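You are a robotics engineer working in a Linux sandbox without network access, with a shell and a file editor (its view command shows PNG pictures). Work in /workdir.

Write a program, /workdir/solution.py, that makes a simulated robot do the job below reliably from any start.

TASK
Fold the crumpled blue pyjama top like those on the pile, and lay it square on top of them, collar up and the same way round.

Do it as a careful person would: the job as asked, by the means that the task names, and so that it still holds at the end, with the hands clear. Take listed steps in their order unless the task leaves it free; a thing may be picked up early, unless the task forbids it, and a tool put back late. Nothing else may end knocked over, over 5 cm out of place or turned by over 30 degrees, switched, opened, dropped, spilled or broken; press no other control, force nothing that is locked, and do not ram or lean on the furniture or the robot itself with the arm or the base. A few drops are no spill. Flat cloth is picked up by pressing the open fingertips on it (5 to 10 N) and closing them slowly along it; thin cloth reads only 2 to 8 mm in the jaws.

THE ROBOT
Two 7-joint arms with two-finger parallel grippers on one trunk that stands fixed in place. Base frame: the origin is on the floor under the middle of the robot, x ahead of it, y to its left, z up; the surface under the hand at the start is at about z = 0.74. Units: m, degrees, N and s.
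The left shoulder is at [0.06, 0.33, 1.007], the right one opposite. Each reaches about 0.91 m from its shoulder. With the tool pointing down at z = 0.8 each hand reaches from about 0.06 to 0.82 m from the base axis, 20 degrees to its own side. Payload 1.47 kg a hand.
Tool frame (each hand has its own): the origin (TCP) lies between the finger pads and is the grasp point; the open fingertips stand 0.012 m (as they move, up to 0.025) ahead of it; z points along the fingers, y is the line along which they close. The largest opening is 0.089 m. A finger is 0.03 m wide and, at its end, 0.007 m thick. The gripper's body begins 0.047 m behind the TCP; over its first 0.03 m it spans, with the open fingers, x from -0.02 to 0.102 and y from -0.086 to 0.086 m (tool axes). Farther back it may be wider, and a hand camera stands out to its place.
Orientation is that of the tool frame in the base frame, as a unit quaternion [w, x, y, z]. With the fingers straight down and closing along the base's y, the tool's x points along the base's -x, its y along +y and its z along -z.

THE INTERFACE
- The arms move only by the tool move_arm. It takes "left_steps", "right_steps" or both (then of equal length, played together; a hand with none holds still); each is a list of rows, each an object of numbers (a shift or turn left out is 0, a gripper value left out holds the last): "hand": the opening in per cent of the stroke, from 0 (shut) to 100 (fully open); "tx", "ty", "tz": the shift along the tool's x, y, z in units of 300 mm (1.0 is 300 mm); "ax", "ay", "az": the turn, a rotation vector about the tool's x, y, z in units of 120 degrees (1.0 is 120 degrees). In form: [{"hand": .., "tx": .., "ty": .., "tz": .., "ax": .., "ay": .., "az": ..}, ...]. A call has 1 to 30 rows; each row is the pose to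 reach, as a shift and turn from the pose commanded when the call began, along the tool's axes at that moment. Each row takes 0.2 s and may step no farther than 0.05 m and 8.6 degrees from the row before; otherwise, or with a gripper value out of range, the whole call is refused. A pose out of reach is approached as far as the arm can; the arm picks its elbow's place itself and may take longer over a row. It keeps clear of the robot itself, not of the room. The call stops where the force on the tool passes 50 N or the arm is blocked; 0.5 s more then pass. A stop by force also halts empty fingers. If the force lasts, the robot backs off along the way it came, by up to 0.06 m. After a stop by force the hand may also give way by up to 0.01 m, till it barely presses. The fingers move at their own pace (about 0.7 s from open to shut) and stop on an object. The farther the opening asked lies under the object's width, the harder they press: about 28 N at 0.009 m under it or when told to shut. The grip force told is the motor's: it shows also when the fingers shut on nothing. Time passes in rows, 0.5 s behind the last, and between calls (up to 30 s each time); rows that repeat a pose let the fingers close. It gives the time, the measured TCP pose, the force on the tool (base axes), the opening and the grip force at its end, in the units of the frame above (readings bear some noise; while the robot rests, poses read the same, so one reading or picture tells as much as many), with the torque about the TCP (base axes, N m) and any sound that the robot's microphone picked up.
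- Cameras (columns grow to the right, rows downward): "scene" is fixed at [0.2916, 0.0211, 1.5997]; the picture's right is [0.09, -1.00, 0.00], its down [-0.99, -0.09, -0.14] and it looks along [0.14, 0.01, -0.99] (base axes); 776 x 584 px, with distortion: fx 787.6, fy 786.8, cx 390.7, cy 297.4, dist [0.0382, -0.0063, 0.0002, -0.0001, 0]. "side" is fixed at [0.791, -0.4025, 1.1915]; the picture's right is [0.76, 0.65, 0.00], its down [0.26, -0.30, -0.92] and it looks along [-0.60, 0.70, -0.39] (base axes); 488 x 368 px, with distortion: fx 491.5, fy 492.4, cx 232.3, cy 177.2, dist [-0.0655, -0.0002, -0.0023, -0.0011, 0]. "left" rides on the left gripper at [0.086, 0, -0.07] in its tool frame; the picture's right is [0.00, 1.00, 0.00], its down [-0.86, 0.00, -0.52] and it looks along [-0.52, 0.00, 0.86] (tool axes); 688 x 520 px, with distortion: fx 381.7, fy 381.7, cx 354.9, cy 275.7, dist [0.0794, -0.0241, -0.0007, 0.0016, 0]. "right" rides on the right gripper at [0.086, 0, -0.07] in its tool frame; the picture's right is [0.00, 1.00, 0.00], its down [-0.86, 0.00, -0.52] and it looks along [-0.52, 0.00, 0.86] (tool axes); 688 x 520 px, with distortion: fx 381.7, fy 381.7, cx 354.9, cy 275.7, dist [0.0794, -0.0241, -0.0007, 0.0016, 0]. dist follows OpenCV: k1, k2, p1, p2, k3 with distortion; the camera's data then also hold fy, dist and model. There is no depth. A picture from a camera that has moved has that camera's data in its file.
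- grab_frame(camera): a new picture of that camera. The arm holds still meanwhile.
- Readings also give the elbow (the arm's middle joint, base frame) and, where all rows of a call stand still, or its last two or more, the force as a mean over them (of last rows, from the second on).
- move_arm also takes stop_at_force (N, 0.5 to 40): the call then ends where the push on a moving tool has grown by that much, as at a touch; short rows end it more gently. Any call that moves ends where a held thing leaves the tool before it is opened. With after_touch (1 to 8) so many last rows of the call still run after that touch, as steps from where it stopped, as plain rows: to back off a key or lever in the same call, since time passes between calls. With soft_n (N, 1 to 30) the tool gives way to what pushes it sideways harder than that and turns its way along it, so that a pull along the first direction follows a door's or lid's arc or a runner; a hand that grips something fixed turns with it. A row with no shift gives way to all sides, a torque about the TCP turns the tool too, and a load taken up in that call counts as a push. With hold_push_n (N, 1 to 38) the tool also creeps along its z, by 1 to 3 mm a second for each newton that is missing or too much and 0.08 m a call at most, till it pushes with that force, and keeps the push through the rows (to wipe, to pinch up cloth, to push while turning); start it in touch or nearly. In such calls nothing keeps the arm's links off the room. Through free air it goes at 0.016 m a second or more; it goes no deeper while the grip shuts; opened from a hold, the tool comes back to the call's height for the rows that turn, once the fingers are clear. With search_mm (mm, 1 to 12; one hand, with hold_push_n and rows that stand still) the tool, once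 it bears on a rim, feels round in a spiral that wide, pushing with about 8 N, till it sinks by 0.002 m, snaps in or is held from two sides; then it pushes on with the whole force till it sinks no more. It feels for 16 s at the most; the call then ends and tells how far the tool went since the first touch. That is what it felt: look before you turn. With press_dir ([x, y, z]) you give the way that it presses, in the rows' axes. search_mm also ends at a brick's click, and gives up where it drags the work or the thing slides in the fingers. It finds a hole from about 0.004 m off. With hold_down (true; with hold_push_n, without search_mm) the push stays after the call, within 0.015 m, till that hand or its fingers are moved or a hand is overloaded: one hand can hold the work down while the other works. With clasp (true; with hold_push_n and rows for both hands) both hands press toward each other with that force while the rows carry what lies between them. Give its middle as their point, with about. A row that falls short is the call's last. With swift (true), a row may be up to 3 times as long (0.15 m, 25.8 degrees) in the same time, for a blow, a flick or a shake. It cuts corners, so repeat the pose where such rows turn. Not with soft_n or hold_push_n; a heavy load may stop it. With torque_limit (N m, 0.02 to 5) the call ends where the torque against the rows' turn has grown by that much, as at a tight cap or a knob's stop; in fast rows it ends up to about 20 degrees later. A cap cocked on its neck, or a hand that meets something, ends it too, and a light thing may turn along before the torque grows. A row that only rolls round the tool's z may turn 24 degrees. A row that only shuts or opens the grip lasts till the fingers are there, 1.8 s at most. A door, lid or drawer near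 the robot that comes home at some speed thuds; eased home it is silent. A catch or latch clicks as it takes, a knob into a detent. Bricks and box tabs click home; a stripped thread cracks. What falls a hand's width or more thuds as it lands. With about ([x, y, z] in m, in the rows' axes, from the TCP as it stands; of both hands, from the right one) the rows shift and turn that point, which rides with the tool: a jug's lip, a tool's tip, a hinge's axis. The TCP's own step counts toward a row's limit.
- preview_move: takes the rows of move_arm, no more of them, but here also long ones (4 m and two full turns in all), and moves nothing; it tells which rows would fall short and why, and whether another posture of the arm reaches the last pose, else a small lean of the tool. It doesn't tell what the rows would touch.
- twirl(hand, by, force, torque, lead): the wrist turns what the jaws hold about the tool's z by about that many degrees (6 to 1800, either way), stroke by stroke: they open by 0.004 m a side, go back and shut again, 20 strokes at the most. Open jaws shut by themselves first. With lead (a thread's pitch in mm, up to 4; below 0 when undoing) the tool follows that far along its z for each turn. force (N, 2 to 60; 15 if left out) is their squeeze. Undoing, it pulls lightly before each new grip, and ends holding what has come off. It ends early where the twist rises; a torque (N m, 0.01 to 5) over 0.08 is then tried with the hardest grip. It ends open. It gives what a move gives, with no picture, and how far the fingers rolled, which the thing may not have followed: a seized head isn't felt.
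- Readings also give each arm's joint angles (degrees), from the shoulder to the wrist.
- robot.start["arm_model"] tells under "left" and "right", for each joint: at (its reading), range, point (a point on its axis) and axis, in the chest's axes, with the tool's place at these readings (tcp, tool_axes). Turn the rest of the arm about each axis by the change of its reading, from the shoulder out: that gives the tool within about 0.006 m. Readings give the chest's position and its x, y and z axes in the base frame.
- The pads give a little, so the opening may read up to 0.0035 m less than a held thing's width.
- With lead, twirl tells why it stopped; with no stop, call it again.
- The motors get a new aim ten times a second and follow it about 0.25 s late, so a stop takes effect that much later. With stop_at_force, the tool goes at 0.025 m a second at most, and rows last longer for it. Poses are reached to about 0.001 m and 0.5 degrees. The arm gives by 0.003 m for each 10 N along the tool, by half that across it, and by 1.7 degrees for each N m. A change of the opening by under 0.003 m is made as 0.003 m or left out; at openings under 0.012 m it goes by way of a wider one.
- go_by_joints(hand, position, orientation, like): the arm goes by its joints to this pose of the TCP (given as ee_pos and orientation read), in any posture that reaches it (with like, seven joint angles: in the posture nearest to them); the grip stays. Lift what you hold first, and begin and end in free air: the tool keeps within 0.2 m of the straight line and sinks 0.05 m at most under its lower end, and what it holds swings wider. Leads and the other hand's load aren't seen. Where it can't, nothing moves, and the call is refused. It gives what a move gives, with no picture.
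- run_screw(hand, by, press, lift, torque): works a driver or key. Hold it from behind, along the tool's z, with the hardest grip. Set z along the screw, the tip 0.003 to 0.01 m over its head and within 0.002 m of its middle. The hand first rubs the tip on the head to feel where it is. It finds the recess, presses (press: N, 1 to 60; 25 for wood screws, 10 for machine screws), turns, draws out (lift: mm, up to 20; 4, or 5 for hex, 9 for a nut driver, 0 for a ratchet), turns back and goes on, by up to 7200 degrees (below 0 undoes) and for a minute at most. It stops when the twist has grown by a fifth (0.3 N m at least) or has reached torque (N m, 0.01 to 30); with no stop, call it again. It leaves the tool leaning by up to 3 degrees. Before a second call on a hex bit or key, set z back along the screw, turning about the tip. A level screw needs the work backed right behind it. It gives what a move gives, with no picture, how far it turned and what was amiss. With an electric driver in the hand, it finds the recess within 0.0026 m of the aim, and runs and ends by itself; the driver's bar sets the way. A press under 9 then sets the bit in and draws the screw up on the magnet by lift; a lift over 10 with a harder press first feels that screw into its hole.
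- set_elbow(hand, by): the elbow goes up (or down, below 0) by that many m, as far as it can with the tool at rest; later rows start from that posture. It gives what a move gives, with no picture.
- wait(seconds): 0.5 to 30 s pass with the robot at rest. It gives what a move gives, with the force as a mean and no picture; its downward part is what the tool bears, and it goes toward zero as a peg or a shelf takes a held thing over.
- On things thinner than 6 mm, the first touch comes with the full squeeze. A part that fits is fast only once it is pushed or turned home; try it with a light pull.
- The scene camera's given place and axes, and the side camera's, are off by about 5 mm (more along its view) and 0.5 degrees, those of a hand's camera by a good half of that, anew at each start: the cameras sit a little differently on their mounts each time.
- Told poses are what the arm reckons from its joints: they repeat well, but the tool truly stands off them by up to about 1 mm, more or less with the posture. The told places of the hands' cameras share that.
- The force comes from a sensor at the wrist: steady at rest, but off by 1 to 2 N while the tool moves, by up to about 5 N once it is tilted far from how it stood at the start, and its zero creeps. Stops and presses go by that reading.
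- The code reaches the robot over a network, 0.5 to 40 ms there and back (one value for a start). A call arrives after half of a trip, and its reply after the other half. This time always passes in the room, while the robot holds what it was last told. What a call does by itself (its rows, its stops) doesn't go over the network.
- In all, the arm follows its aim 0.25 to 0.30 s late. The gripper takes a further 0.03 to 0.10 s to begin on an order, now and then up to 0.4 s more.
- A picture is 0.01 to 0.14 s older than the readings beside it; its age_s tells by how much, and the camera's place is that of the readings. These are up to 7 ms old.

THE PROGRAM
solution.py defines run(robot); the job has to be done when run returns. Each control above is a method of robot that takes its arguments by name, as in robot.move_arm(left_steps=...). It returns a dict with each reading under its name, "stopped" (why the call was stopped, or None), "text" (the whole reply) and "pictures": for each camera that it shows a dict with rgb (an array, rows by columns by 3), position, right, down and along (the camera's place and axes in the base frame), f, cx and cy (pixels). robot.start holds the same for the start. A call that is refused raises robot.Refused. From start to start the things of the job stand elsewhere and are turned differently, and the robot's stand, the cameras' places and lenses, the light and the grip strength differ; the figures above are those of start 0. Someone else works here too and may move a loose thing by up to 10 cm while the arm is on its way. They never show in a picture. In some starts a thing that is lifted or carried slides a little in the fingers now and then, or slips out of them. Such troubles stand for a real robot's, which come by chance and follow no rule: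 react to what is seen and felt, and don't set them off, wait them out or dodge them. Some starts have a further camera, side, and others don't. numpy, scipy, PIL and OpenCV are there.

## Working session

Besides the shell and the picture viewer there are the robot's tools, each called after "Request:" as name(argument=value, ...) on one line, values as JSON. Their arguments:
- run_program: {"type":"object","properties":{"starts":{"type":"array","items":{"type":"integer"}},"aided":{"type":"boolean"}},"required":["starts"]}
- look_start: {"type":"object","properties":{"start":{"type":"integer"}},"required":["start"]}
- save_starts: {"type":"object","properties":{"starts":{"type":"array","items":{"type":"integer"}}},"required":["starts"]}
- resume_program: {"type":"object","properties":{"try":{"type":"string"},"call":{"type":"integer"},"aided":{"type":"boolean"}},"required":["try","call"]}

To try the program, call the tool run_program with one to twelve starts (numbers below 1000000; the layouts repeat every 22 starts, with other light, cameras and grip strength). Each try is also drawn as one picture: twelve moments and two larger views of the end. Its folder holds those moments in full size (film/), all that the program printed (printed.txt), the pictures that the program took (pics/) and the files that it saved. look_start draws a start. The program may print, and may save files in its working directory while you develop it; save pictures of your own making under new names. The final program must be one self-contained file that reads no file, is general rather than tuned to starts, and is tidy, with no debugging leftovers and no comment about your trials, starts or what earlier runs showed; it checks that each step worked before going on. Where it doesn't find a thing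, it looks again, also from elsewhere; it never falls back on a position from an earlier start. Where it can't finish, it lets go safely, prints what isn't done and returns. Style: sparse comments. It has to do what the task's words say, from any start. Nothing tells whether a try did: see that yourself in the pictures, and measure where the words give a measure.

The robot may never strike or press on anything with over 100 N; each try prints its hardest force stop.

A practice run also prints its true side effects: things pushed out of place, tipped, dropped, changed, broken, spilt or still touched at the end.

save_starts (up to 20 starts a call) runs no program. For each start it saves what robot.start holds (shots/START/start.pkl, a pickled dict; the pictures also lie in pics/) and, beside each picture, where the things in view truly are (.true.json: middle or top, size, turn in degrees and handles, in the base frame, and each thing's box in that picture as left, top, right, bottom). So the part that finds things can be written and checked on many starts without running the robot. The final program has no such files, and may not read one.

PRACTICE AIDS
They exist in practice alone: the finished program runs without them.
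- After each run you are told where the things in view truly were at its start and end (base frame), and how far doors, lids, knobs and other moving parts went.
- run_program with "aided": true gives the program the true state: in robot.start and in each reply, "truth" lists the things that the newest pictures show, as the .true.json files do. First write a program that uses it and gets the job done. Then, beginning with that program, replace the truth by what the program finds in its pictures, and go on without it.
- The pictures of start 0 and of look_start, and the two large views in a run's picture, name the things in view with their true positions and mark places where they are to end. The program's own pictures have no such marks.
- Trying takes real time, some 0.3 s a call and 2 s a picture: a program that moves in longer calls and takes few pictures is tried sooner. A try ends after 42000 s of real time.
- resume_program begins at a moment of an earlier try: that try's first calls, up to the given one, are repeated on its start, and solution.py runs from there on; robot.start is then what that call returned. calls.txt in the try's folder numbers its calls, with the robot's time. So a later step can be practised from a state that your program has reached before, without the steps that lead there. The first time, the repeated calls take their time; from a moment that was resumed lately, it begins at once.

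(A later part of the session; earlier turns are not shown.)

```bash
cd /workdir; ls; wc -l src/*; cat build.sh; cat src/a_head.py src/b_arms.py
```

```text
build.sh
dev
mock
pics
runs
shots
solution.py
src
src_006
src_007
src_008
src_011
start0
view
   69 src/a_head.py
  292 src/b_arms.py
  227 src/c_sight.py
  135 src/d_shirt.py
  191 src/e_eyes.py
  371 src/f_hands.py
  235 src/g_spread.py
   95 src/h_fold.py
  147 src/i_stack.py
   36 src/j_job.py
 1798 total
#!/bin/bash
# build.sh OUT [extra dev files]
out=$1; shift
cat /workdir/src/[a-z]_*.py "$@" > $out
"""Spread a crumpled top, fold it like those on the pile and lay it on them.

A hand pose is [x, y, z, yaw, lean_x, lean_y]: the place of the shut fingertips,
the heading of the camera's side, and the way the fingers lean (degrees).
"""
import collections
import contextlib
import copy
import dataclasses
import itertools
import math

import cv2
import numpy as np
from scipy import ndimage, stats
from scipy.spatial.transform import Rotation

HANDS = ('left', 'right')
SIDE = {'left': 1, 'right': -1}
TIP = 0.025
STROKE = 0.089
TABLE_HEIGHT = 0.74


class Trouble(Exception):
    """A step failed; the job goes on from a new look."""


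class GiveUp(Exception):
    """The job can't be finished."""


def unit(v):
    v = np.asarray(v, float)
    return v / np.maximum(np.linalg.norm(v, axis=-1, keepdims=True), 1e-9)


def length(v):
    return np.linalg.norm(v, axis=-1)


def across(v):
    return np.stack([-v[..., 1], v[..., 0]], -1)


def heading(v):
    return np.degrees(np.arctan2(v[..., 1], v[..., 0]))


def way(degrees):
    return np.stack([np.cos(np.radians(degrees)), np.sin(np.radians(degrees))], -1)


def dot(a, b):
    return (a * b).sum(-1)


def turned(points, degrees):
    u = way(degrees)
    return points[..., :1] * u + points[..., 1:] * across(u)


def excess(value, scale):
    return (np.maximum(value, 0) / scale) ** 2


def wrap(degrees, period=360):
    return (degrees + period / 2) % period - period / 2


# ---------------------------------------------------------------- arms

UPPER_ARM, FOREARM, WRIST_OFFSET, HAND_LENGTH = 0.298, 0.351, 0.076, 0.272
HAND_BALLS = np.array([[0, 0, -0.025, 0.028], [0, 0.035, -0.09, 0.04], [0, -0.035, -0.09, 0.04],
                       [-0.01, 0, -0.135, 0.06], [0.095, 0, -0.11, 0.028], [0, 0, -0.2, 0.05],
                       [0, 0, -0.27, 0.058]])
ARM_RADII = np.r_[HAND_BALLS[:, 3], 0.072, 0.055, 0.055, 0.06, 0.072, 0.06, 0.08]
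YAW_RANGE = 155
ELBOW_ROOM = 0.04


def tool_axes(poses):
    poses = np.atleast_2d(poses)
    lean = Rotation.from_rotvec(np.c_[poses[:, 5], -poses[:, 4], np.zeros(len(poses))], degrees=True)
    return (lean * Rotation.from_euler('z', poses[:, 3:4], degrees=True)).as_matrix() * [1, -1, -1]


def pose_of(tip, axes, about):
    """The pose with these tool axes whose yaw is nearest to `about`."""
    lean = unit(axes[:2, 2]) * math.degrees(math.acos(min(1.0, -axes[2, 2])))
    yaw = heading((tool_axes(np.r_[tip, 0, lean])[0].T @ axes)[:2, 0] * [1, -1])
    return np.r_[tip, about + wrap(yaw - about), lean]


def lean_axis(poses):
    angle = np.radians(length(poses[:, 4:]))[:, None]
    return np.c_[unit(poses[:, 4:]) * np.sin(angle), -np.cos(angle)]


def shifted(pose, xy=(0.0, 0.0), z=0.0):
    return pose + np.r_[xy, z, 0, 0, 0]


def tip_retreat(gap):
    return 0.013 * (gap / STROKE) ** 2


def overhang(pose, gap):
    """How far the lowest corner of the fingers lies under the pose's point."""
    x, y, z = abs(tool_axes(pose)[0, 2])
    return max(0.008 * x, 0.0155 * x - 0.004 * z) + (gap / 2 + 0.007) * y - tip_retreat(gap) * z


class Arms:
    """Reach, clearance and motion of the two arms."""

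    def __init__(self, robot):
        self.robot = robot
        self.state = dict(robot.start)
        self.shoulder = {'left': np.array([0.06, 0.33, 1.007]), 'right': np.array([0.06, -0.33, 1.007])}
        self.elbow_room = dict.fromkeys(HANDS, ELBOW_ROOM)

    def bearing(self, hand, points):
        return heading(np.asarray(points)[..., :2] - self.shoulder[hand][:2])

    def pose(self, hand):
        w, x, y, z = self.state[hand + '_orientation']
        axes = Rotation.from_quat([x, y, z, w]).as_matrix()
        tip = np.array(self.state[hand + '_ee_pos']) + TIP * axes[:, 2]
        return pose_of(tip, axes, self.bearing(hand, tip) + SIDE[hand] * self.state[hand + '_joint angles'][6])

    def gap(self, hand):
        return self.state[hand + '_finger_gap']

    def force(self, hand):
        return np.array(self.state[hand + '_ft_force'])

    def limb(self, hand, poses):
        """The places of wrist and elbow, with the elbow up."""
        axis, shoulder = lean_axis(poses), self.shoulder[hand]
        flange = poses[:, :3] - HAND_LENGTH * axis
        out = unit((flange - shoulder) * [1, 1, 0])
        wrist = flange - WRIST_OFFSET * unit(out - dot(out, axis)[:, None] * axis)
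        span = np.clip(length(wrist - shoulder), 0.1, UPPER_ARM + FOREARM - 1e-3)[:, None]
        chord = unit(wrist - shoulder)
        along = (UPPER_ARM ** 2 - FOREARM ** 2 + span ** 2) / (2 * span)
        up = unit([0, 0, 1] - chord[:, 2:] * chord)
        return wrist, shoulder + along * chord + np.sqrt(np.maximum(UPPER_ARM ** 2 - along ** 2, 0)) * up

    def extension(self, hand, poses):
        """The wrist's distance from the shoulder, a margin (degrees) from being cramped, and how far the elbow is back."""
        wrist, elbow = self.limb(hand, poses)
        chord = wrist - self.shoulder[hand]
        slopes = [heading(np.c_[-v[:, 2], dot(v[:, :2], unit(chord[:, :2]))]) for v in (wrist - elbow, lean_axis(poses))]
        out, back = (dot(v[:, :2], way(self.bearing(hand, poses))) for v in (chord, self.shoulder[hand] - elbow))
        return length(chord), np.minimum(slopes[0] - slopes[1] - 18, (out - 0.15) * 200), back

    def reaches(self, hand, poses):
        poses = np.atleast_2d(poses)
        span, margin, _ = self.extension(hand, poses)
        return (span < 0.638) & (margin > 0) & (abs(poses[:, 3] - self.bearing(hand, poses)) < YAW_RANGE)

    def strain(self, hand, points, z=None):
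        """A rough cost of having the hand at the points; without a height, of pinching there."""
        radius = length(points - self.shoulder[hand][:2])
        most = 0.845 if z is None else np.interp(z, [0.74, 1.0, 1.2, 1.3], [0.86, 0.88, 0.84, 0.78])
        return (excess(radius - most + 0.16, 0.1) + excess(0.33 - radius, 0.05)
                + (z is None) * excess(radius - 0.785, 0.02) + 50 * ((radius > most) | (points[..., 0] < 0.21)))

    def pair_strain(self, left, right, z=None):
        """A rough cost of having both hands at the points, each beside the other's arm."""
        cost = self.strain('left', left, z) + self.strain('right', right, z)
        for hand, own, other in (('left', left, right), ('right', right, left)):
            arm, apart = unit(own - self.shoulder[hand][:2]), other - own
            beside = np.where(dot(apart, arm) > 0, length(apart), -SIDE[hand] * dot(apart, across(arm)))
            cost = cost + excess(np.minimum(0.25, length(apart)) - beside, 0.05)
        return cost

    def leaned(self, hand, poses):
        """The poses, leaning outward or inward as far as the arm's reach needs."""
        poses = np.array(np.atleast_2d(poses), float)
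        outward = way(self.bearing(hand, poses))
        for _ in range(70):
            span, margin, back = self.extension(hand, poses)
            lean = dot(poses[:, 4:], outward)
            far = (span > 0.63) & (lean < np.where(poses[:, 2] > 0.9, 70, 52))
            near = ((margin < 6) | (back > self.elbow_room[hand])) & (span < 0.6) & (lean > -25)
            if not (far | near).any():
                break
            poses[:, 4:] += 1.5 * outward * (far * 1.0 - near)[:, None]
        return poses

    def balls(self, hand, poses):
        poses = np.atleast_2d(poses)
        wrist, elbow = self.limb(hand, poses)
        forearm = wrist[:, None] + np.linspace(0, 1, 5)[:, None] * (elbow - wrist)[:, None]
        upper = elbow[:, None] + np.array([[0.5], [1]]) * (self.shoulder[hand] - elbow)[:, None]
        tool = poses[:, None, :3] + np.einsum('nij,kj->nki', tool_axes(poses), HAND_BALLS[:, :3])
        return np.concatenate([tool, forearm, upper], 1)

    def clearance(self, poses):
        """The least room between the arms; a hand without poses stays where it is."""
        a, b = (self.balls(h, poses[h] if h in poses else self.pose(h)) for h in HANDS)
        return (length(a[:, :, None] - b[:, None]) - ARM_RADII[:, None] - ARM_RADII).min()

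    def splayed(self, keys):
        """The key poses; those of two hands lean away from each other as far as room between the arms needs."""
        keys = {h: np.array(np.atleast_2d(poses)) for h, poses in keys.items()}
        for _ in range(16 * (len(keys) - 1)):
            keys = {h: self.leaned(h, poses) for h, poses in keys.items()}
            apart = self.balls('left', keys['left'])[:, :, None] - self.balls('right', keys['right'])[:, None]
            lacking = np.maximum(0.028 + ARM_RADII[:, None] + ARM_RADII - length(apart), 0)
            if not lacking.any():
                break
            for hand, poses in keys.items():
                poses[:, 4:] -= 1.5 * SIDE[hand] * unit((unit(apart) * lacking[..., None]).sum((1, 2))[:, :2])
        return keys

    def trace(self, keys, begin=None, step=0.045):
        """Poses, row by row, along the straight legs between the key poses."""
        keys = {h: np.vstack([begin[h] if begin else self.pose(h), k]) for h, k in keys.items()}
        count = min(len(k) for k in keys.values())
        ticks = np.linspace(0, count - 1, 16 * (count - 1) + 1)
        fine = {h: self.leaned(h, np.c_[[np.interp(ticks, range(count), c) for c in k.T]].T)
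                for h, k in keys.items()}
        effort = np.zeros(len(ticks) - 1)
        for h, poses in fine.items():
            extra = poses - np.c_[[np.interp(ticks, range(count), c) for c in keys[h].T]].T
            poses -= extra[0] * np.maximum(0, 1 - ticks)[:, None]
            change = np.diff(poses, axis=0)
            turn = np.hypot(change[:, 3], length(change[:, 4:]))
            effort = np.maximum(effort, np.maximum(length(change[:, :3]) / step, turn / 7.5))
        spent = np.r_[0, np.cumsum(effort + 1e-6)]
        marks = np.concatenate([np.linspace(a, b, max(1, math.ceil(b - a - 0.05)) + 1)[1:]
                                for a, b in zip(spent[:-1:16], spent[16::16])])
        return {h: np.c_[[np.interp(marks, spent, c) for c in poses.T]].T for h, poses in fine.items()}

    def feasible(self, rows, idle=None):
        return (all(self.reaches(h, poses).all() for h, poses in rows.items())
                and self.clearance({**(idle or {}), **rows}) > 0.012)

    def play(self, rows, gaps=None, **options):
        """Send poses row by row, with one opening or one for each row."""
        count = len(next(iter(rows.values())))
        for first in range(0, count, 30):
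            steps = {}
            for hand, poses in rows.items():
                now = self.pose(hand)
                axes = tool_axes(now)[0]
                part = np.array(poses[first:first + 30])
                aims = tool_axes(part)
                shifts = (part[:, :3] - TIP * aims[:, :, 2] - now[:3] + TIP * axes[:, 2]) @ axes
                turns = Rotation.from_matrix(axes.T @ aims).as_rotvec(degrees=True)
                values, last = np.c_[shifts / 0.3, turns / 120], np.zeros(6)
                for row in values:
                    change = row - last
                    last += change / max(1, length(change[:3]) * 0.3 / 0.049, length(change[3:]) * 120 / 8.4)
                    row[:] = last
                steps[hand + '_steps'] = [dict(zip(('tx', 'ty', 'tz', 'ax', 'ay', 'az'), row))
                                          for row in values.tolist()]
                if gaps is not None:
                    for row, gap in zip(steps[hand + '_steps'], np.broadcast_to(gaps, count)[first:]):
                        row['hand'] = min(100.0, 100 * float(gap) / STROKE)
            self.state = self.robot.move_arm(**steps, **options)
            if self.state['stopped'] and 'stop_at_force' not in options:
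                raise Trouble(self.state['stopped'])

    def move(self, keys, gaps=None, step=0.045, **options):
        self.play(self.trace(keys, step=step), gaps, **options)

    def travel(self, goals, gaps=None):
        """Move through free air: together, else in turn, if need be by way of the parking places."""
        least = min(0.006, self.clearance({}) - 0.003)
        parked = {h: [self.parked(h)] for h in HANDS}
        middle = np.mean([keys[0][:2] for keys in goals.values()], 0)
        above = {h: [shifted(keys[0], z=0.12), *keys] for h, keys in goals.items()}
        apart = {h: [shifted(keys[0], 0.07 * unit(keys[0][:2] - middle), 0.05), *keys] for h, keys in goals.items()}
        for ahead, goal in itertools.product(([], [parked], *([{h: parked[h]}] for h in HANDS)), (goals, above, apart)):
            for order in ([goal], *([{h: goal[h]} for h in hands] for hands in itertools.permutations(goal))):
                at, moves = {h: self.pose(h) for h in HANDS}, []
                for keys in ahead + order:
                    moves.append(self.trace(keys, at))
                    if self.clearance({**at, **moves[-1]}) <= least:
                        break
                    at.update({h: rows[-1] for h, rows in moves[-1].items()})
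                else:
                    for rows in moves:
                        self.play(rows, gaps)
                    return
        raise Trouble('the arms are in each other\'s way')

    def parked(self, hand):
        return np.array([0.46, SIDE[hand] * 0.35, 1.16, 0, 0, 0])

    def unwind(self, hand, pose):
        """Go to the pose with the elbow up and the wrist far from its limits."""
        pose = self.leaned(hand, pose)[0]
        axes = tool_axes(pose)[0]
        x, y, z, w = Rotation.from_matrix(axes).as_quat().tolist()
        bearing = float(self.bearing(hand, pose))
        like = [-SIDE[hand] * bearing, -10, 0, 95, 0, 65, SIDE[hand] * float(pose[3] - bearing)]
        try:
            self.state = self.robot.go_by_joints(hand=hand, position=(pose[:3] - TIP * axes[:, 2]).tolist(),
                                                 orientation=[w, x, y, z], like=like)
        except self.robot.Refused:
            self.travel({hand: [pose]})

    def elbow_astray(self, hand):
        return length(self.limb(hand, self.pose(hand)[None])[1][0] - self.state[hand + '_elbow']) > 0.09

    def raise_elbow(self, hand):
        if 35 < abs(self.state[hand + '_joint angles'][2]) < 145 or self.elbow_astray(hand):
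            try:
                self.state = self.robot.set_elbow(hand=hand, by=0.15)
            except self.robot.Refused:
                pass

    def grip_choices(self, hand, spot, z, goal, turn=0.0):
        """Poses for a pinch at the spot with their costs, cheapest first; the hand goes on to the goal, turning."""
        bearing = self.bearing(hand, spot.point)
        yaws = heading(spot.closing) + 90 + np.arange(-450, 450, 15.0)
        yaw, pitch, roll = (g.ravel() for g in np.meshgrid(
            yaws[abs(yaws - bearing) < YAW_RANGE - 4], np.arange(-25, 41, 5.0), np.unique([0, spot.roll / 2, spot.roll])))
        jaws = across(way(yaw))
        lean = way(yaw) * pitch[:, None] + jaws * (roll * (jaws @ spot.inward))[:, None]
        poses = np.c_[np.tile([*spot.point, z], (len(yaw), 1)), yaw, lean]
        twist = abs(yaw + turn - self.bearing(hand, goal))
        cost = (spot.care * (wrap(yaw - heading(spot.closing) - 90, 180) / 30) ** 2 + ((spot.roll - roll) / 20) ** 2
                + ((pitch - way(yaw) @ spot.lean) / 28) ** 2 + excess(abs(pitch) - 25, 6)
                + 0.3 * ((yaw - bearing) / 90) ** 2 + 0.3 * (twist / 90) ** 2 + excess(twist - YAW_RANGE + 8, 12))
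        good = self.reaches(hand, poses) & self.reaches(hand, shifted(poses, z=0.05))
        order = np.argsort(cost[good])
        return poses[good][order], cost[good][order]

    def grips(self, choices, limit=6):
        """The cheapest unlike sets of pinch poses, with their costs, that keep the hands apart."""
        if not all(len(cost) for _, cost in choices.values()):
            return []
        if len(choices) == 1:
            (hand, (poses, cost)), = choices.items()
            ranked = ((c, {hand: p}) for p, c in zip(poses, cost))
        else:
            ranked = self.grip_pairs(*choices['left'], *choices['right'])
        found = []
        for cost, poses in ranked:
            if all(max(abs(poses[h][3:] - other[h][3:]).max() for h in poses) > 19 for _, other in found):
                found.append((cost, poses))
                if len(found) == limit:
                    break
        return found

    def grip_pairs(self, left, left_cost, right, right_cost):
        a, b = self.balls('left', left[:160]), self.balls('right', right[:160])
        total = left_cost[:160, None] + right_cost[:160]
        order = np.argsort(total, axis=None)
        for batch in np.array_split(order, max(1, len(order) // 500)):
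            i, j = np.unravel_index(batch, total.shape)
            room = (length(a[i][:, :, None] - b[j][:, None]) - ARM_RADII[:, None] - ARM_RADII).min((1, 2))
            for k in np.flatnonzero(room > 0.02):
                yield total[i[k], j[k]], {'left': left[i[k]], 'right': right[j[k]]}
```

```bash
cd /workdir; cat src/f_hands.py
```

```text
# ---------------------------------------------------------------- handling cloth

OPENING, LET_GO = 0.034, 0.024
PRESS = 7.5
LAST_FRESH_START, MOST_PINCHES = 32, 44
LAY_RUN = 0.07
FOLD_ROLL, LAY_ROLL = 40, 30
TURNS = np.arange(0, 360, 10)
HAND_CORNERS = np.array([[0, 0.066, -0.072], [0, -0.066, -0.072], [0.1, 0, -0.072],
                         [0, 0.028, -0.018], [0, -0.028, -0.018]])
LONG_LIFT = ((0.03, 0.03, 0.2, 0.2), (0.25, 0.25, 0.65, 0.65), (0.6, 0.6, 0.95, 0.95), (1, 1, 1, 1))
SHORT_LIFT = ((0, 0, 0, 0.3), (0.03, 0.03, 0, 1), (0.2, 0.45, 0.2, 1), (0.55, 0.85, 0.55, 1), (1, 1, 1, 1))
WITHDRAWAL = [(0, 0), (0, 0), (0.018, 0.009), (0.04, 0.026), (0.055, 0.06), (0.06, 0.1)]

Plan = collections.namedtuple('Plan', 'cost spots poses keys ends onward centre')


@dataclasses.dataclass
class Spot:
    """A place to pinch, with the way into the cloth and the line along which the jaws should close."""
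    point: np.ndarray
    inward: np.ndarray
    closing: np.ndarray
    care: float = 0.3
    thickness: float = 0.005
    opening: float = OPENING
    roll: float = 0.0
    lean: tuple = (0.0, 0.0)

    def shut(self, pose):
        """The pose after a pinch in which the inner finger has stayed in its place."""
        jaws = tool_axes(pose)[0, :2, 1]
        return shifted(pose, jaws * np.clip(1.4 * jaws @ self.inward, -1, 1) * self.opening / 2)


@dataclasses.dataclass
class Hang:
    """Cloth on the hands: the held points, the outline and the way up, all in the cloth's own axes."""
    held: np.ndarray
    shape: np.ndarray
    upward: np.ndarray

    def depths(self):
        return self.held @ self.upward - (self.shape @ self.upward).min()

    def flipped(self):
        return Hang(*(part * [-1, 1] for part in (self.held, self.shape, self.upward)))


class Placements:
    """The ways in which cloth can lie on the free table; a call takes points of its own axes to each of them."""

    def __init__(self, bench):
        grid = np.meshgrid(np.arange(bench.edge + 0.08, 0.8, 0.015), np.arange(-0.4, 0.45, 0.02))
        places = np.stack(grid, -1).reshape(-1, 2)
        places = places[sample(bench.clear, places) < -0.07]
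        self.centre, self.turn = np.repeat(places, len(TURNS), 0), np.tile(TURNS, len(places))

    def __call__(self, points):
        return self.centre + turned(np.atleast_2d(points)[:, None], self.turn)


def twisting(degrees):
    return (wrap(degrees) / 110) ** 4


def wrench(plan):
    """By how many degrees the line between the hands comes to turn in the fingers."""
    path = {h: np.vstack([plan.poses[h], plan.keys[h], plan.ends[h]]) for h in HANDS}
    line = unit(path['left'][:, :3] - path['right'][:, :3])
    held = np.array([np.einsum('nij,ni->nj', tool_axes(poses), line) for poses in path.values()])
    return np.degrees(np.arccos(np.clip(dot(held, held[:, :1]), -1, 1))).max()


class Hands:
    """Pinching, laying and folding."""

    def __init__(self, arms, bench):
        self.arms, self.bench = arms, bench
        self.holding, self.released, self.pinches = set(), [], 0

    def can_start_anew(self):
        return self.pinches < LAST_FRESH_START

    def leeway(self):
        """A factor on the limits of neatness that grows as the steps run out."""
        return np.interp(self.pinches, [14, LAST_FRESH_START], [1.0, 1.3])

    def just_held(self, point):
        return any(length(point - place) < 0.07 for place in self.released)

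    def over_pile(self, poses):
        """Whether the gripper's body stays above the pile."""
        corners = poses[:, None, :3] + np.einsum('nij,kj->nki', tool_axes(poses), HAND_CORNERS)
        low = corners[corners[..., 2] < self.bench.pile_height + 0.006]
        return (sample(self.bench.off_pile, low[:, :2]) > 0.015).all()

    def feasible(self, poses, keys):
        """Whether the hands can come down on the poses and then follow the keys."""
        over = {h: self.arms.leaned(h, shifted(p, z=0.11))[0] for h, p in poses.items()}
        idle = {h: self.arms.parked(h) for h in HANDS if h not in poses}
        rows = self.arms.trace({h: [p, *keys[h]] for h, p in poses.items()}, over)
        return self.arms.feasible(rows, idle) and all(map(self.over_pile, rows.values()))

    def choices(self, spots, goals, turn=0.0):
        return {h: self.arms.grip_choices(h, s, self.bench.floor(s.point) + 0.01, goals[h], turn)
                for h, s in spots.items()}

    def holds(self, hand):
        return self.arms.gap(hand) > 0.001

    def check_hold(self):
        if not all(self.holds(h) for h in self.holding):
            raise Trouble('the cloth is not in the fingers')

    def press_on(self, spots, poses):
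        """Set the open fingertips on the spots, with a light push."""
        arms, resting = self.arms, {}
        for hand, pose in poses.items():
            spot = spots[hand]
            cloth = max(0.003, spot.thickness - spot.opening * abs(tool_axes(pose)[0, 2, 1]))
            resting[hand] = shifted(pose, z=self.bench.floor(spot.point, 0.03) + cloth + overhang(pose, spot.opening) - pose[2])
        for hand in set(HANDS) - set(poses):
            arms.travel({hand: [arms.parked(hand)]})
        arms.travel({h: [shifted(p, z=0.11)] for h, p in resting.items()}, spot.opening)
        for hand in poses:
            arms.raise_elbow(hand)
        arms.move({h: [shifted(p, z=0.06)] for h, p in resting.items()})
        zero = {h: arms.force(h)[2] for h in poses}
        arms.move({h: [shifted(p, z=0.008), p] for h, p in resting.items()})
        for _ in range(20):
            push = {h: arms.force(h)[2] - zero[h] for h in poses}
            if all(5 <= p <= 10 for p in push.values()):
                break
            arms.play({h: [shifted(arms.pose(h), z=-0.004 if p < 0.8 else (p - PRESS) * 0.0004)]
                       for h, p in push.items()})

    def pinch(self, spots, poses):
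        if self.pinches == MOST_PINCHES:
            raise GiveUp('too many steps have failed')
        self.pinches += 1
        self.press_on(spots, poses)
        share, rows = np.array([0.25, 0.5, 0.75, 1, 1]), {}
        for hand, spot in spots.items():
            pose, gaps = self.arms.pose(hand), spot.opening * (1 - share)
            rows[hand] = pose + share[:, None] * (spot.shut(pose) - pose)
            rows[hand][:, 2] += [overhang(pose, max(gap, spot.thickness)) - overhang(pose, spot.opening) for gap in gaps]
        self.holding = set(poses)
        self.arms.play(rows, gaps)
        self.check_hold()

    def release(self, onward=np.zeros(2)):
        """Open a little and draw the fingers off the cloth, onward where the arms can."""
        arms = self.arms
        poses, self.holding = {h: arms.pose(h) for h in self.holding}, set()
        self.released = [pose[:2] for pose in poses.values()]
        for share in (1, 0.5, 0):
            rows = {h: arms.leaned(h, [shifted(p, onward * share * far, z) for far, z in WITHDRAWAL])
                    for h, p in poses.items()}
            if arms.feasible(rows):
                break
        arms.play(rows, LET_GO + max(arms.gap(h) for h in poses) - 0.005)

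    def set_down(self):
        """After a failed step: bring what is still held down on the free table and let go."""
        arms, bench = self.arms, self.bench
        try:
            for hand in [h for h in self.holding if not self.holds(h)]:
                self.holding.remove(hand)
                arms.move({hand: [shifted(arms.pose(hand), z=0.06)]}, 0.05)
                if self.holding and arms.pose(hand)[2] > bench.pile_height + 0.12:
                    arms.travel({hand: [arms.parked(hand)]})
            poses = {h: arms.pose(h) for h in self.holding}
            if poses and min(p[2] for p in poses.values()) > bench.pile_height + 0.06:
                middle = np.mean([p[:3] for p in poses.values()], 0)
                over = bench.workplace - middle[:2]
                arms.move({h: [shifted(p, over), shifted(p, over, bench.height + 0.08 - middle[2])]
                           for h, p in poses.items()})
                bench.middle = bench.workplace
        except Trouble:
            pass
        if self.holding:
            with contextlib.suppress(Trouble):
                self.release()

    def attempt(self, step, plan):
        """Whether the step ran to its end; the hands are empty after it either way."""
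        try:
            step(plan)
        except Trouble:
            self.set_down()
            return False
        return True

    def rolled(self, hand, pose, drag, roll):
        """The pose leaning back against the drag by about `roll`, with its sideways lean kept if the reach allows."""
        pitch, rolls = pose[4:] @ across(drag), np.arange(-40, 41, 5.0)
        poses = np.tile(pose, (len(rolls), 1))
        poses[:, 4:] = pitch * across(drag) - rolls[:, None] * drag
        poses = self.arms.leaned(hand, poses)
        return poses[np.argmin(((poses[:, 4:] @ across(drag) - pitch) / 10) ** 2 + ((poses[:, 4:] @ drag + roll) / 30) ** 2)]

    def let_go_pose(self, hand, pick, place, turn, drag, roll):
        limits = self.arms.bearing(hand, place) + np.array([-1, 1]) * (YAW_RANGE - 10)
        pose = self.rolled(hand, np.r_[place, np.clip(pick[3] + turn, *limits), turned(pick[4:], turn)], drag, roll)
        return shifted(pose, z=overhang(pose, LET_GO))

    def top_pose(self, hand, end, drag, depth, floor, run):
        """The pose in which the cloth hangs free, before it is drawn out along `drag` to the end."""
        return self.rolled(hand, shifted(end, -drag * (depth + run), floor + depth + 0.035 - end[2]), drag, 0)

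    def route(self, picks, tops, turn, stages):
        """Key poses from the pinch up to the free hang; a stage holds the shares of way, turn, lean and height."""
        before, after = (np.mean([p[:2] for p in poses.values()], 0) for poses in (picks, tops))
        keys = {}
        for hand, pick in picks.items():
            top, a = tops[hand], pick[:2] - before
            swing, keys[hand] = wrap(heading(top[:2] - after) - heading(a)), []
            for share, twist, lean, rise in stages:
                radius = max(length(a) - 0.006 * rise, 0)
                keys[hand].append(np.r_[
                    before + share * (after - before) + radius * way(heading(a) + twist * swing),
                    pick[2:4] + [rise, twist] * (top[2:4] - pick[2:4]),
                    (1 - lean) * turned(pick[4:], twist * turn) + lean * turned(top[4:], (twist - 1) * turn)])
        return keys

    def moves(self, spots, places, turn, drag, depths, floor, run):
        """Pinch poses and paths that lay the spots at the places."""
        stages = SHORT_LIFT if max(depths.values()) < 0.25 else LONG_LIFT
        for cost, poses in self.arms.grips(self.choices(spots, places, turn)):
            picks = {h: spots[h].shut(p) for h, p in poses.items()}
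            for roll in (LAY_ROLL, LAY_ROLL / 2, 0):
                ends = {h: self.let_go_pose(h, p, np.r_[places[h], floor + 0.007 + spots[h].thickness], turn, drag, roll)
                        for h, p in picks.items()}
                ends = {h: end[0] for h, end in self.arms.splayed(ends).items()}
                tops = {h: self.top_pose(h, end, drag, depths[h], floor, run) for h, end in ends.items()}
                keys = self.arms.splayed(self.route(picks, tops, turn, stages))
                if self.feasible(picks, {h: [*keys[h], ends[h], shifted(ends[h], z=0.09)] for h in keys}):
                    yield Plan(cost, spots, poses, keys, ends, drag, None)
                    break

    def plan_move(self, spots, places, turn, drag, depths, floor, run=LAY_RUN):
        """The best of these moves, or None; a folded top must not be wrenched between the hands."""
        plans = self.moves(spots, places, turn, drag, depths, floor, run)
        if max(depths.values()) >= 0.25:
            return next(plans, None)
        return min((plan._replace(cost=plan.cost + (wrench(plan) / 12) ** 2) for plan in plans),
                   key=lambda plan: plan.cost, default=None)

    def lay_costs(self, hang, place):
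        """For each order of the hands: what it costs to draw the hanging cloth out into each placement."""
        arms, bench = self.arms, self.bench
        rim, ends = place(np.vstack([hang.shape, resample(hang.shape, 0.07)])), place(hang.held)
        drag, high = turned(hang.upward, place.turn), bench.height + hang.depths().max()
        tops = ends - drag * (hang.depths()[:, None, None] + LAY_RUN)
        trail = np.vstack([rim - drag * LAY_RUN, rim])
        cost = (excess(sample(bench.clear, trail) + 0.015, 0.015).max(0) + bench.off_table_sides(tops).max(0)
                + excess(sample(bench.roomy, ends) + 0.1, 0.02).max(0)
                + excess(bench.edge + 0.02 - rim[..., 0], 0.04).max(0)
                + (trail[..., 0].min(0) < bench.edge) * (drag[:, 1] / 0.3) ** 2
                + 50 * ((ends[..., 0] < bench.edge + 0.02) | (sample(bench.clear, ends) > -0.015)).any(0))
        if len(ends) == 1:
            return {(h,): cost + arms.strain(h, ends[0], bench.height) + 0.5 * arms.strain(h, tops[0], high)
                    + excess(bench.edge + 0.12 - tops[0][:, 0], 0.03) for h in HANDS}
        return {HANDS[::order]: cost + 0.5 * arms.pair_strain(*ends[::order], bench.height)
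                + 0.3 * arms.pair_strain(*(ends[::order] + 0.05 * drag), bench.height).clip(0, 20)
                + 0.3 * arms.pair_strain(*tops[::order], high) for order in (1, -1)}

    def lay_plans(self, spots, place, hangs):
        """Ways to hang the cloth from the spots and lay it out, the best first.

        Each hang comes with what each placement costs later.
        """
        options, picks = [], np.array([spot.point for spot in spots])
        for hang, later in hangs:
            ends = place(hang.held)
            twist = wrap(heading(ends[0] - ends[-1]) - heading(picks[0] - picks[-1]))
            for hands, cost in self.lay_costs(hang, place).items():
                cost = cost + later + twisting(twist) + (
                    self.arms.pair_strain(**dict(zip(hands, picks))) if len(hands) == 2 else self.arms.strain(*hands, *picks))
                for _ in range(8):
                    k = np.argmin(cost)
                    options.append((cost[k], hands, hang, k, twist[k]))
                    cost = np.where(length(ends - ends[:, k:k + 1]).max(0) < 0.035, np.inf, cost)
        for cost, hands, hang, k, twist in sorted(options, key=lambda option: option[0]):
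            plan = cost < 200 and self.plan_move(
                dict(zip(hands, spots)), dict(zip(hands, place(hang.held)[:, k])), twist,
                turned(hang.upward, place.turn[k]), dict(zip(hands, hang.depths())), self.bench.height)
            if plan:
                yield plan._replace(cost=cost + 0.5 * plan.cost, centre=place(hang.shape.mean(0))[0, k])

    def plan_lay(self, spots, place, hangs):
        return next(self.lay_plans(spots, place, hangs), None)

    def stretch(self, ends):
        """Draw the hands apart till the cloth between them is taut; the ends are brought to that width."""
        arms = self.arms

        def span(poses):
            return poses['left'][:3] - poses['right'][:3]

        def widened(poses, width):
            change = unit(span(poses)) * (width - length(span(poses))) / 2
            return {h: shifted(p, SIDE[h] * change[:2], SIDE[h] * change[2]) for h, p in poses.items()}

        slack = None
        while True:
            now = {h: arms.pose(h) for h in HANDS}
            width = length(span(now))
            pull = (arms.force('right') - arms.force('left')) @ unit(span(now)) / 2
            slack = min(pull, 0.2) if slack is None else slack
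            wider, last = widened(now, width + 0.028), widened(ends, width + 0.028)
            if (pull > slack + 0.55 or width > 0.47 or not arms.feasible(arms.trace({h: [wider[h], last[h]] for h in HANDS}))
                    or any(p[0] < self.bench.edge or sample(self.bench.clear, p[None, :2])[0] > 0 for p in last.values())):
                return widened(ends, width - np.clip((pull - slack - 0.7) * 0.012, 0, 0.022))
            arms.move({h: [p] for h, p in wider.items()})
            self.check_hold()

    def carry(self, plan, taut=False):
        arms = self.arms
        self.pinch(plan.spots, plan.poses)
        arms.move(plan.keys)
        self.check_hold()
        ends = self.stretch(plan.ends) if taut else plan.ends
        arms.move({h: [end] for h, end in ends.items()})
        self.check_hold()
        self.bench.middle = plan.centre
        self.release(plan.onward)

    def lay(self, plan):
        self.carry(plan, len(plan.ends) == 2)

    def arc(self, hand, pick, origin, normal, height, roll, pull):
        radius = max((pick[:2] - origin) @ normal - 0.015 * abs(way(pick[3]) @ normal), 0.04)
        place = np.r_[pick[:2] + (pull - 2 * radius) * normal, self.bench.height + height]
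        end = self.let_go_pose(hand, pick, place, 0.0, -normal, roll)
        start, keys = np.r_[pick[:2], self.bench.height + 0.01, pick[3:]], []
        for angle in np.radians(np.arange(30, 181, 30)):
            key = start + (end - start) * angle / math.pi
            key[:2] = pick[:2] + normal * (pull - radius * (1 - math.cos(angle)))
            keys.append(shifted(key, z=min(0.75 * radius + 0.01, radius) * math.sin(angle)))
        return [shifted(keys[0], -pull * normal)] + keys if pull else keys

    def plan_fold(self, spots, origin, normal, height, pull=0.0):
        """Pinch poses and arcs that turn the flap on the normal's side over the line through the origin.

        With `pull` the whole cloth is first drawn that far along the normal.
        """
        plans = []
        for hands in itertools.permutations(HANDS, len(spots)):
            taken = dict(zip(hands, spots))
            goals = {h: mirrored(s.point, normal, origin @ normal) + pull * normal for h, s in taken.items()}
            for (cost, poses), roll in itertools.product(self.arms.grips(self.choices(taken, goals), 10), (FOLD_ROLL, 0)):
                cost += 1.5 * (roll == 0)
                if any(plan.cost < cost for plan in plans):
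                    continue
                picks = {h: taken[h].shut(p) for h, p in poses.items()}
                arcs = {h: self.arms.leaned(h, self.arc(h, p, origin, normal, height, roll, pull)) for h, p in picks.items()}
                keys = self.arms.splayed(arcs)
                if self.feasible(picks, {h: [*k, shifted(k[-1], z=0.09)] for h, k in keys.items()}):
                    cost += max(abs(keys[h] - arcs[h]).max() / 8 for h in keys) ** 2
                    cost += sum(self.arms.strain(h, goal, self.bench.height) for h, goal in goals.items()).clip(0, 8) / 2
                    plans.append(Plan(cost, taken, poses, keys, None, -normal, None))
        return min(plans, key=lambda plan: plan.cost, default=None)

    def fold(self, plan):
        self.pinch(plan.spots, plan.poses)
        self.arms.move(plan.keys, step=0.035)
        self.check_hold()
        self.release(plan.onward)
```

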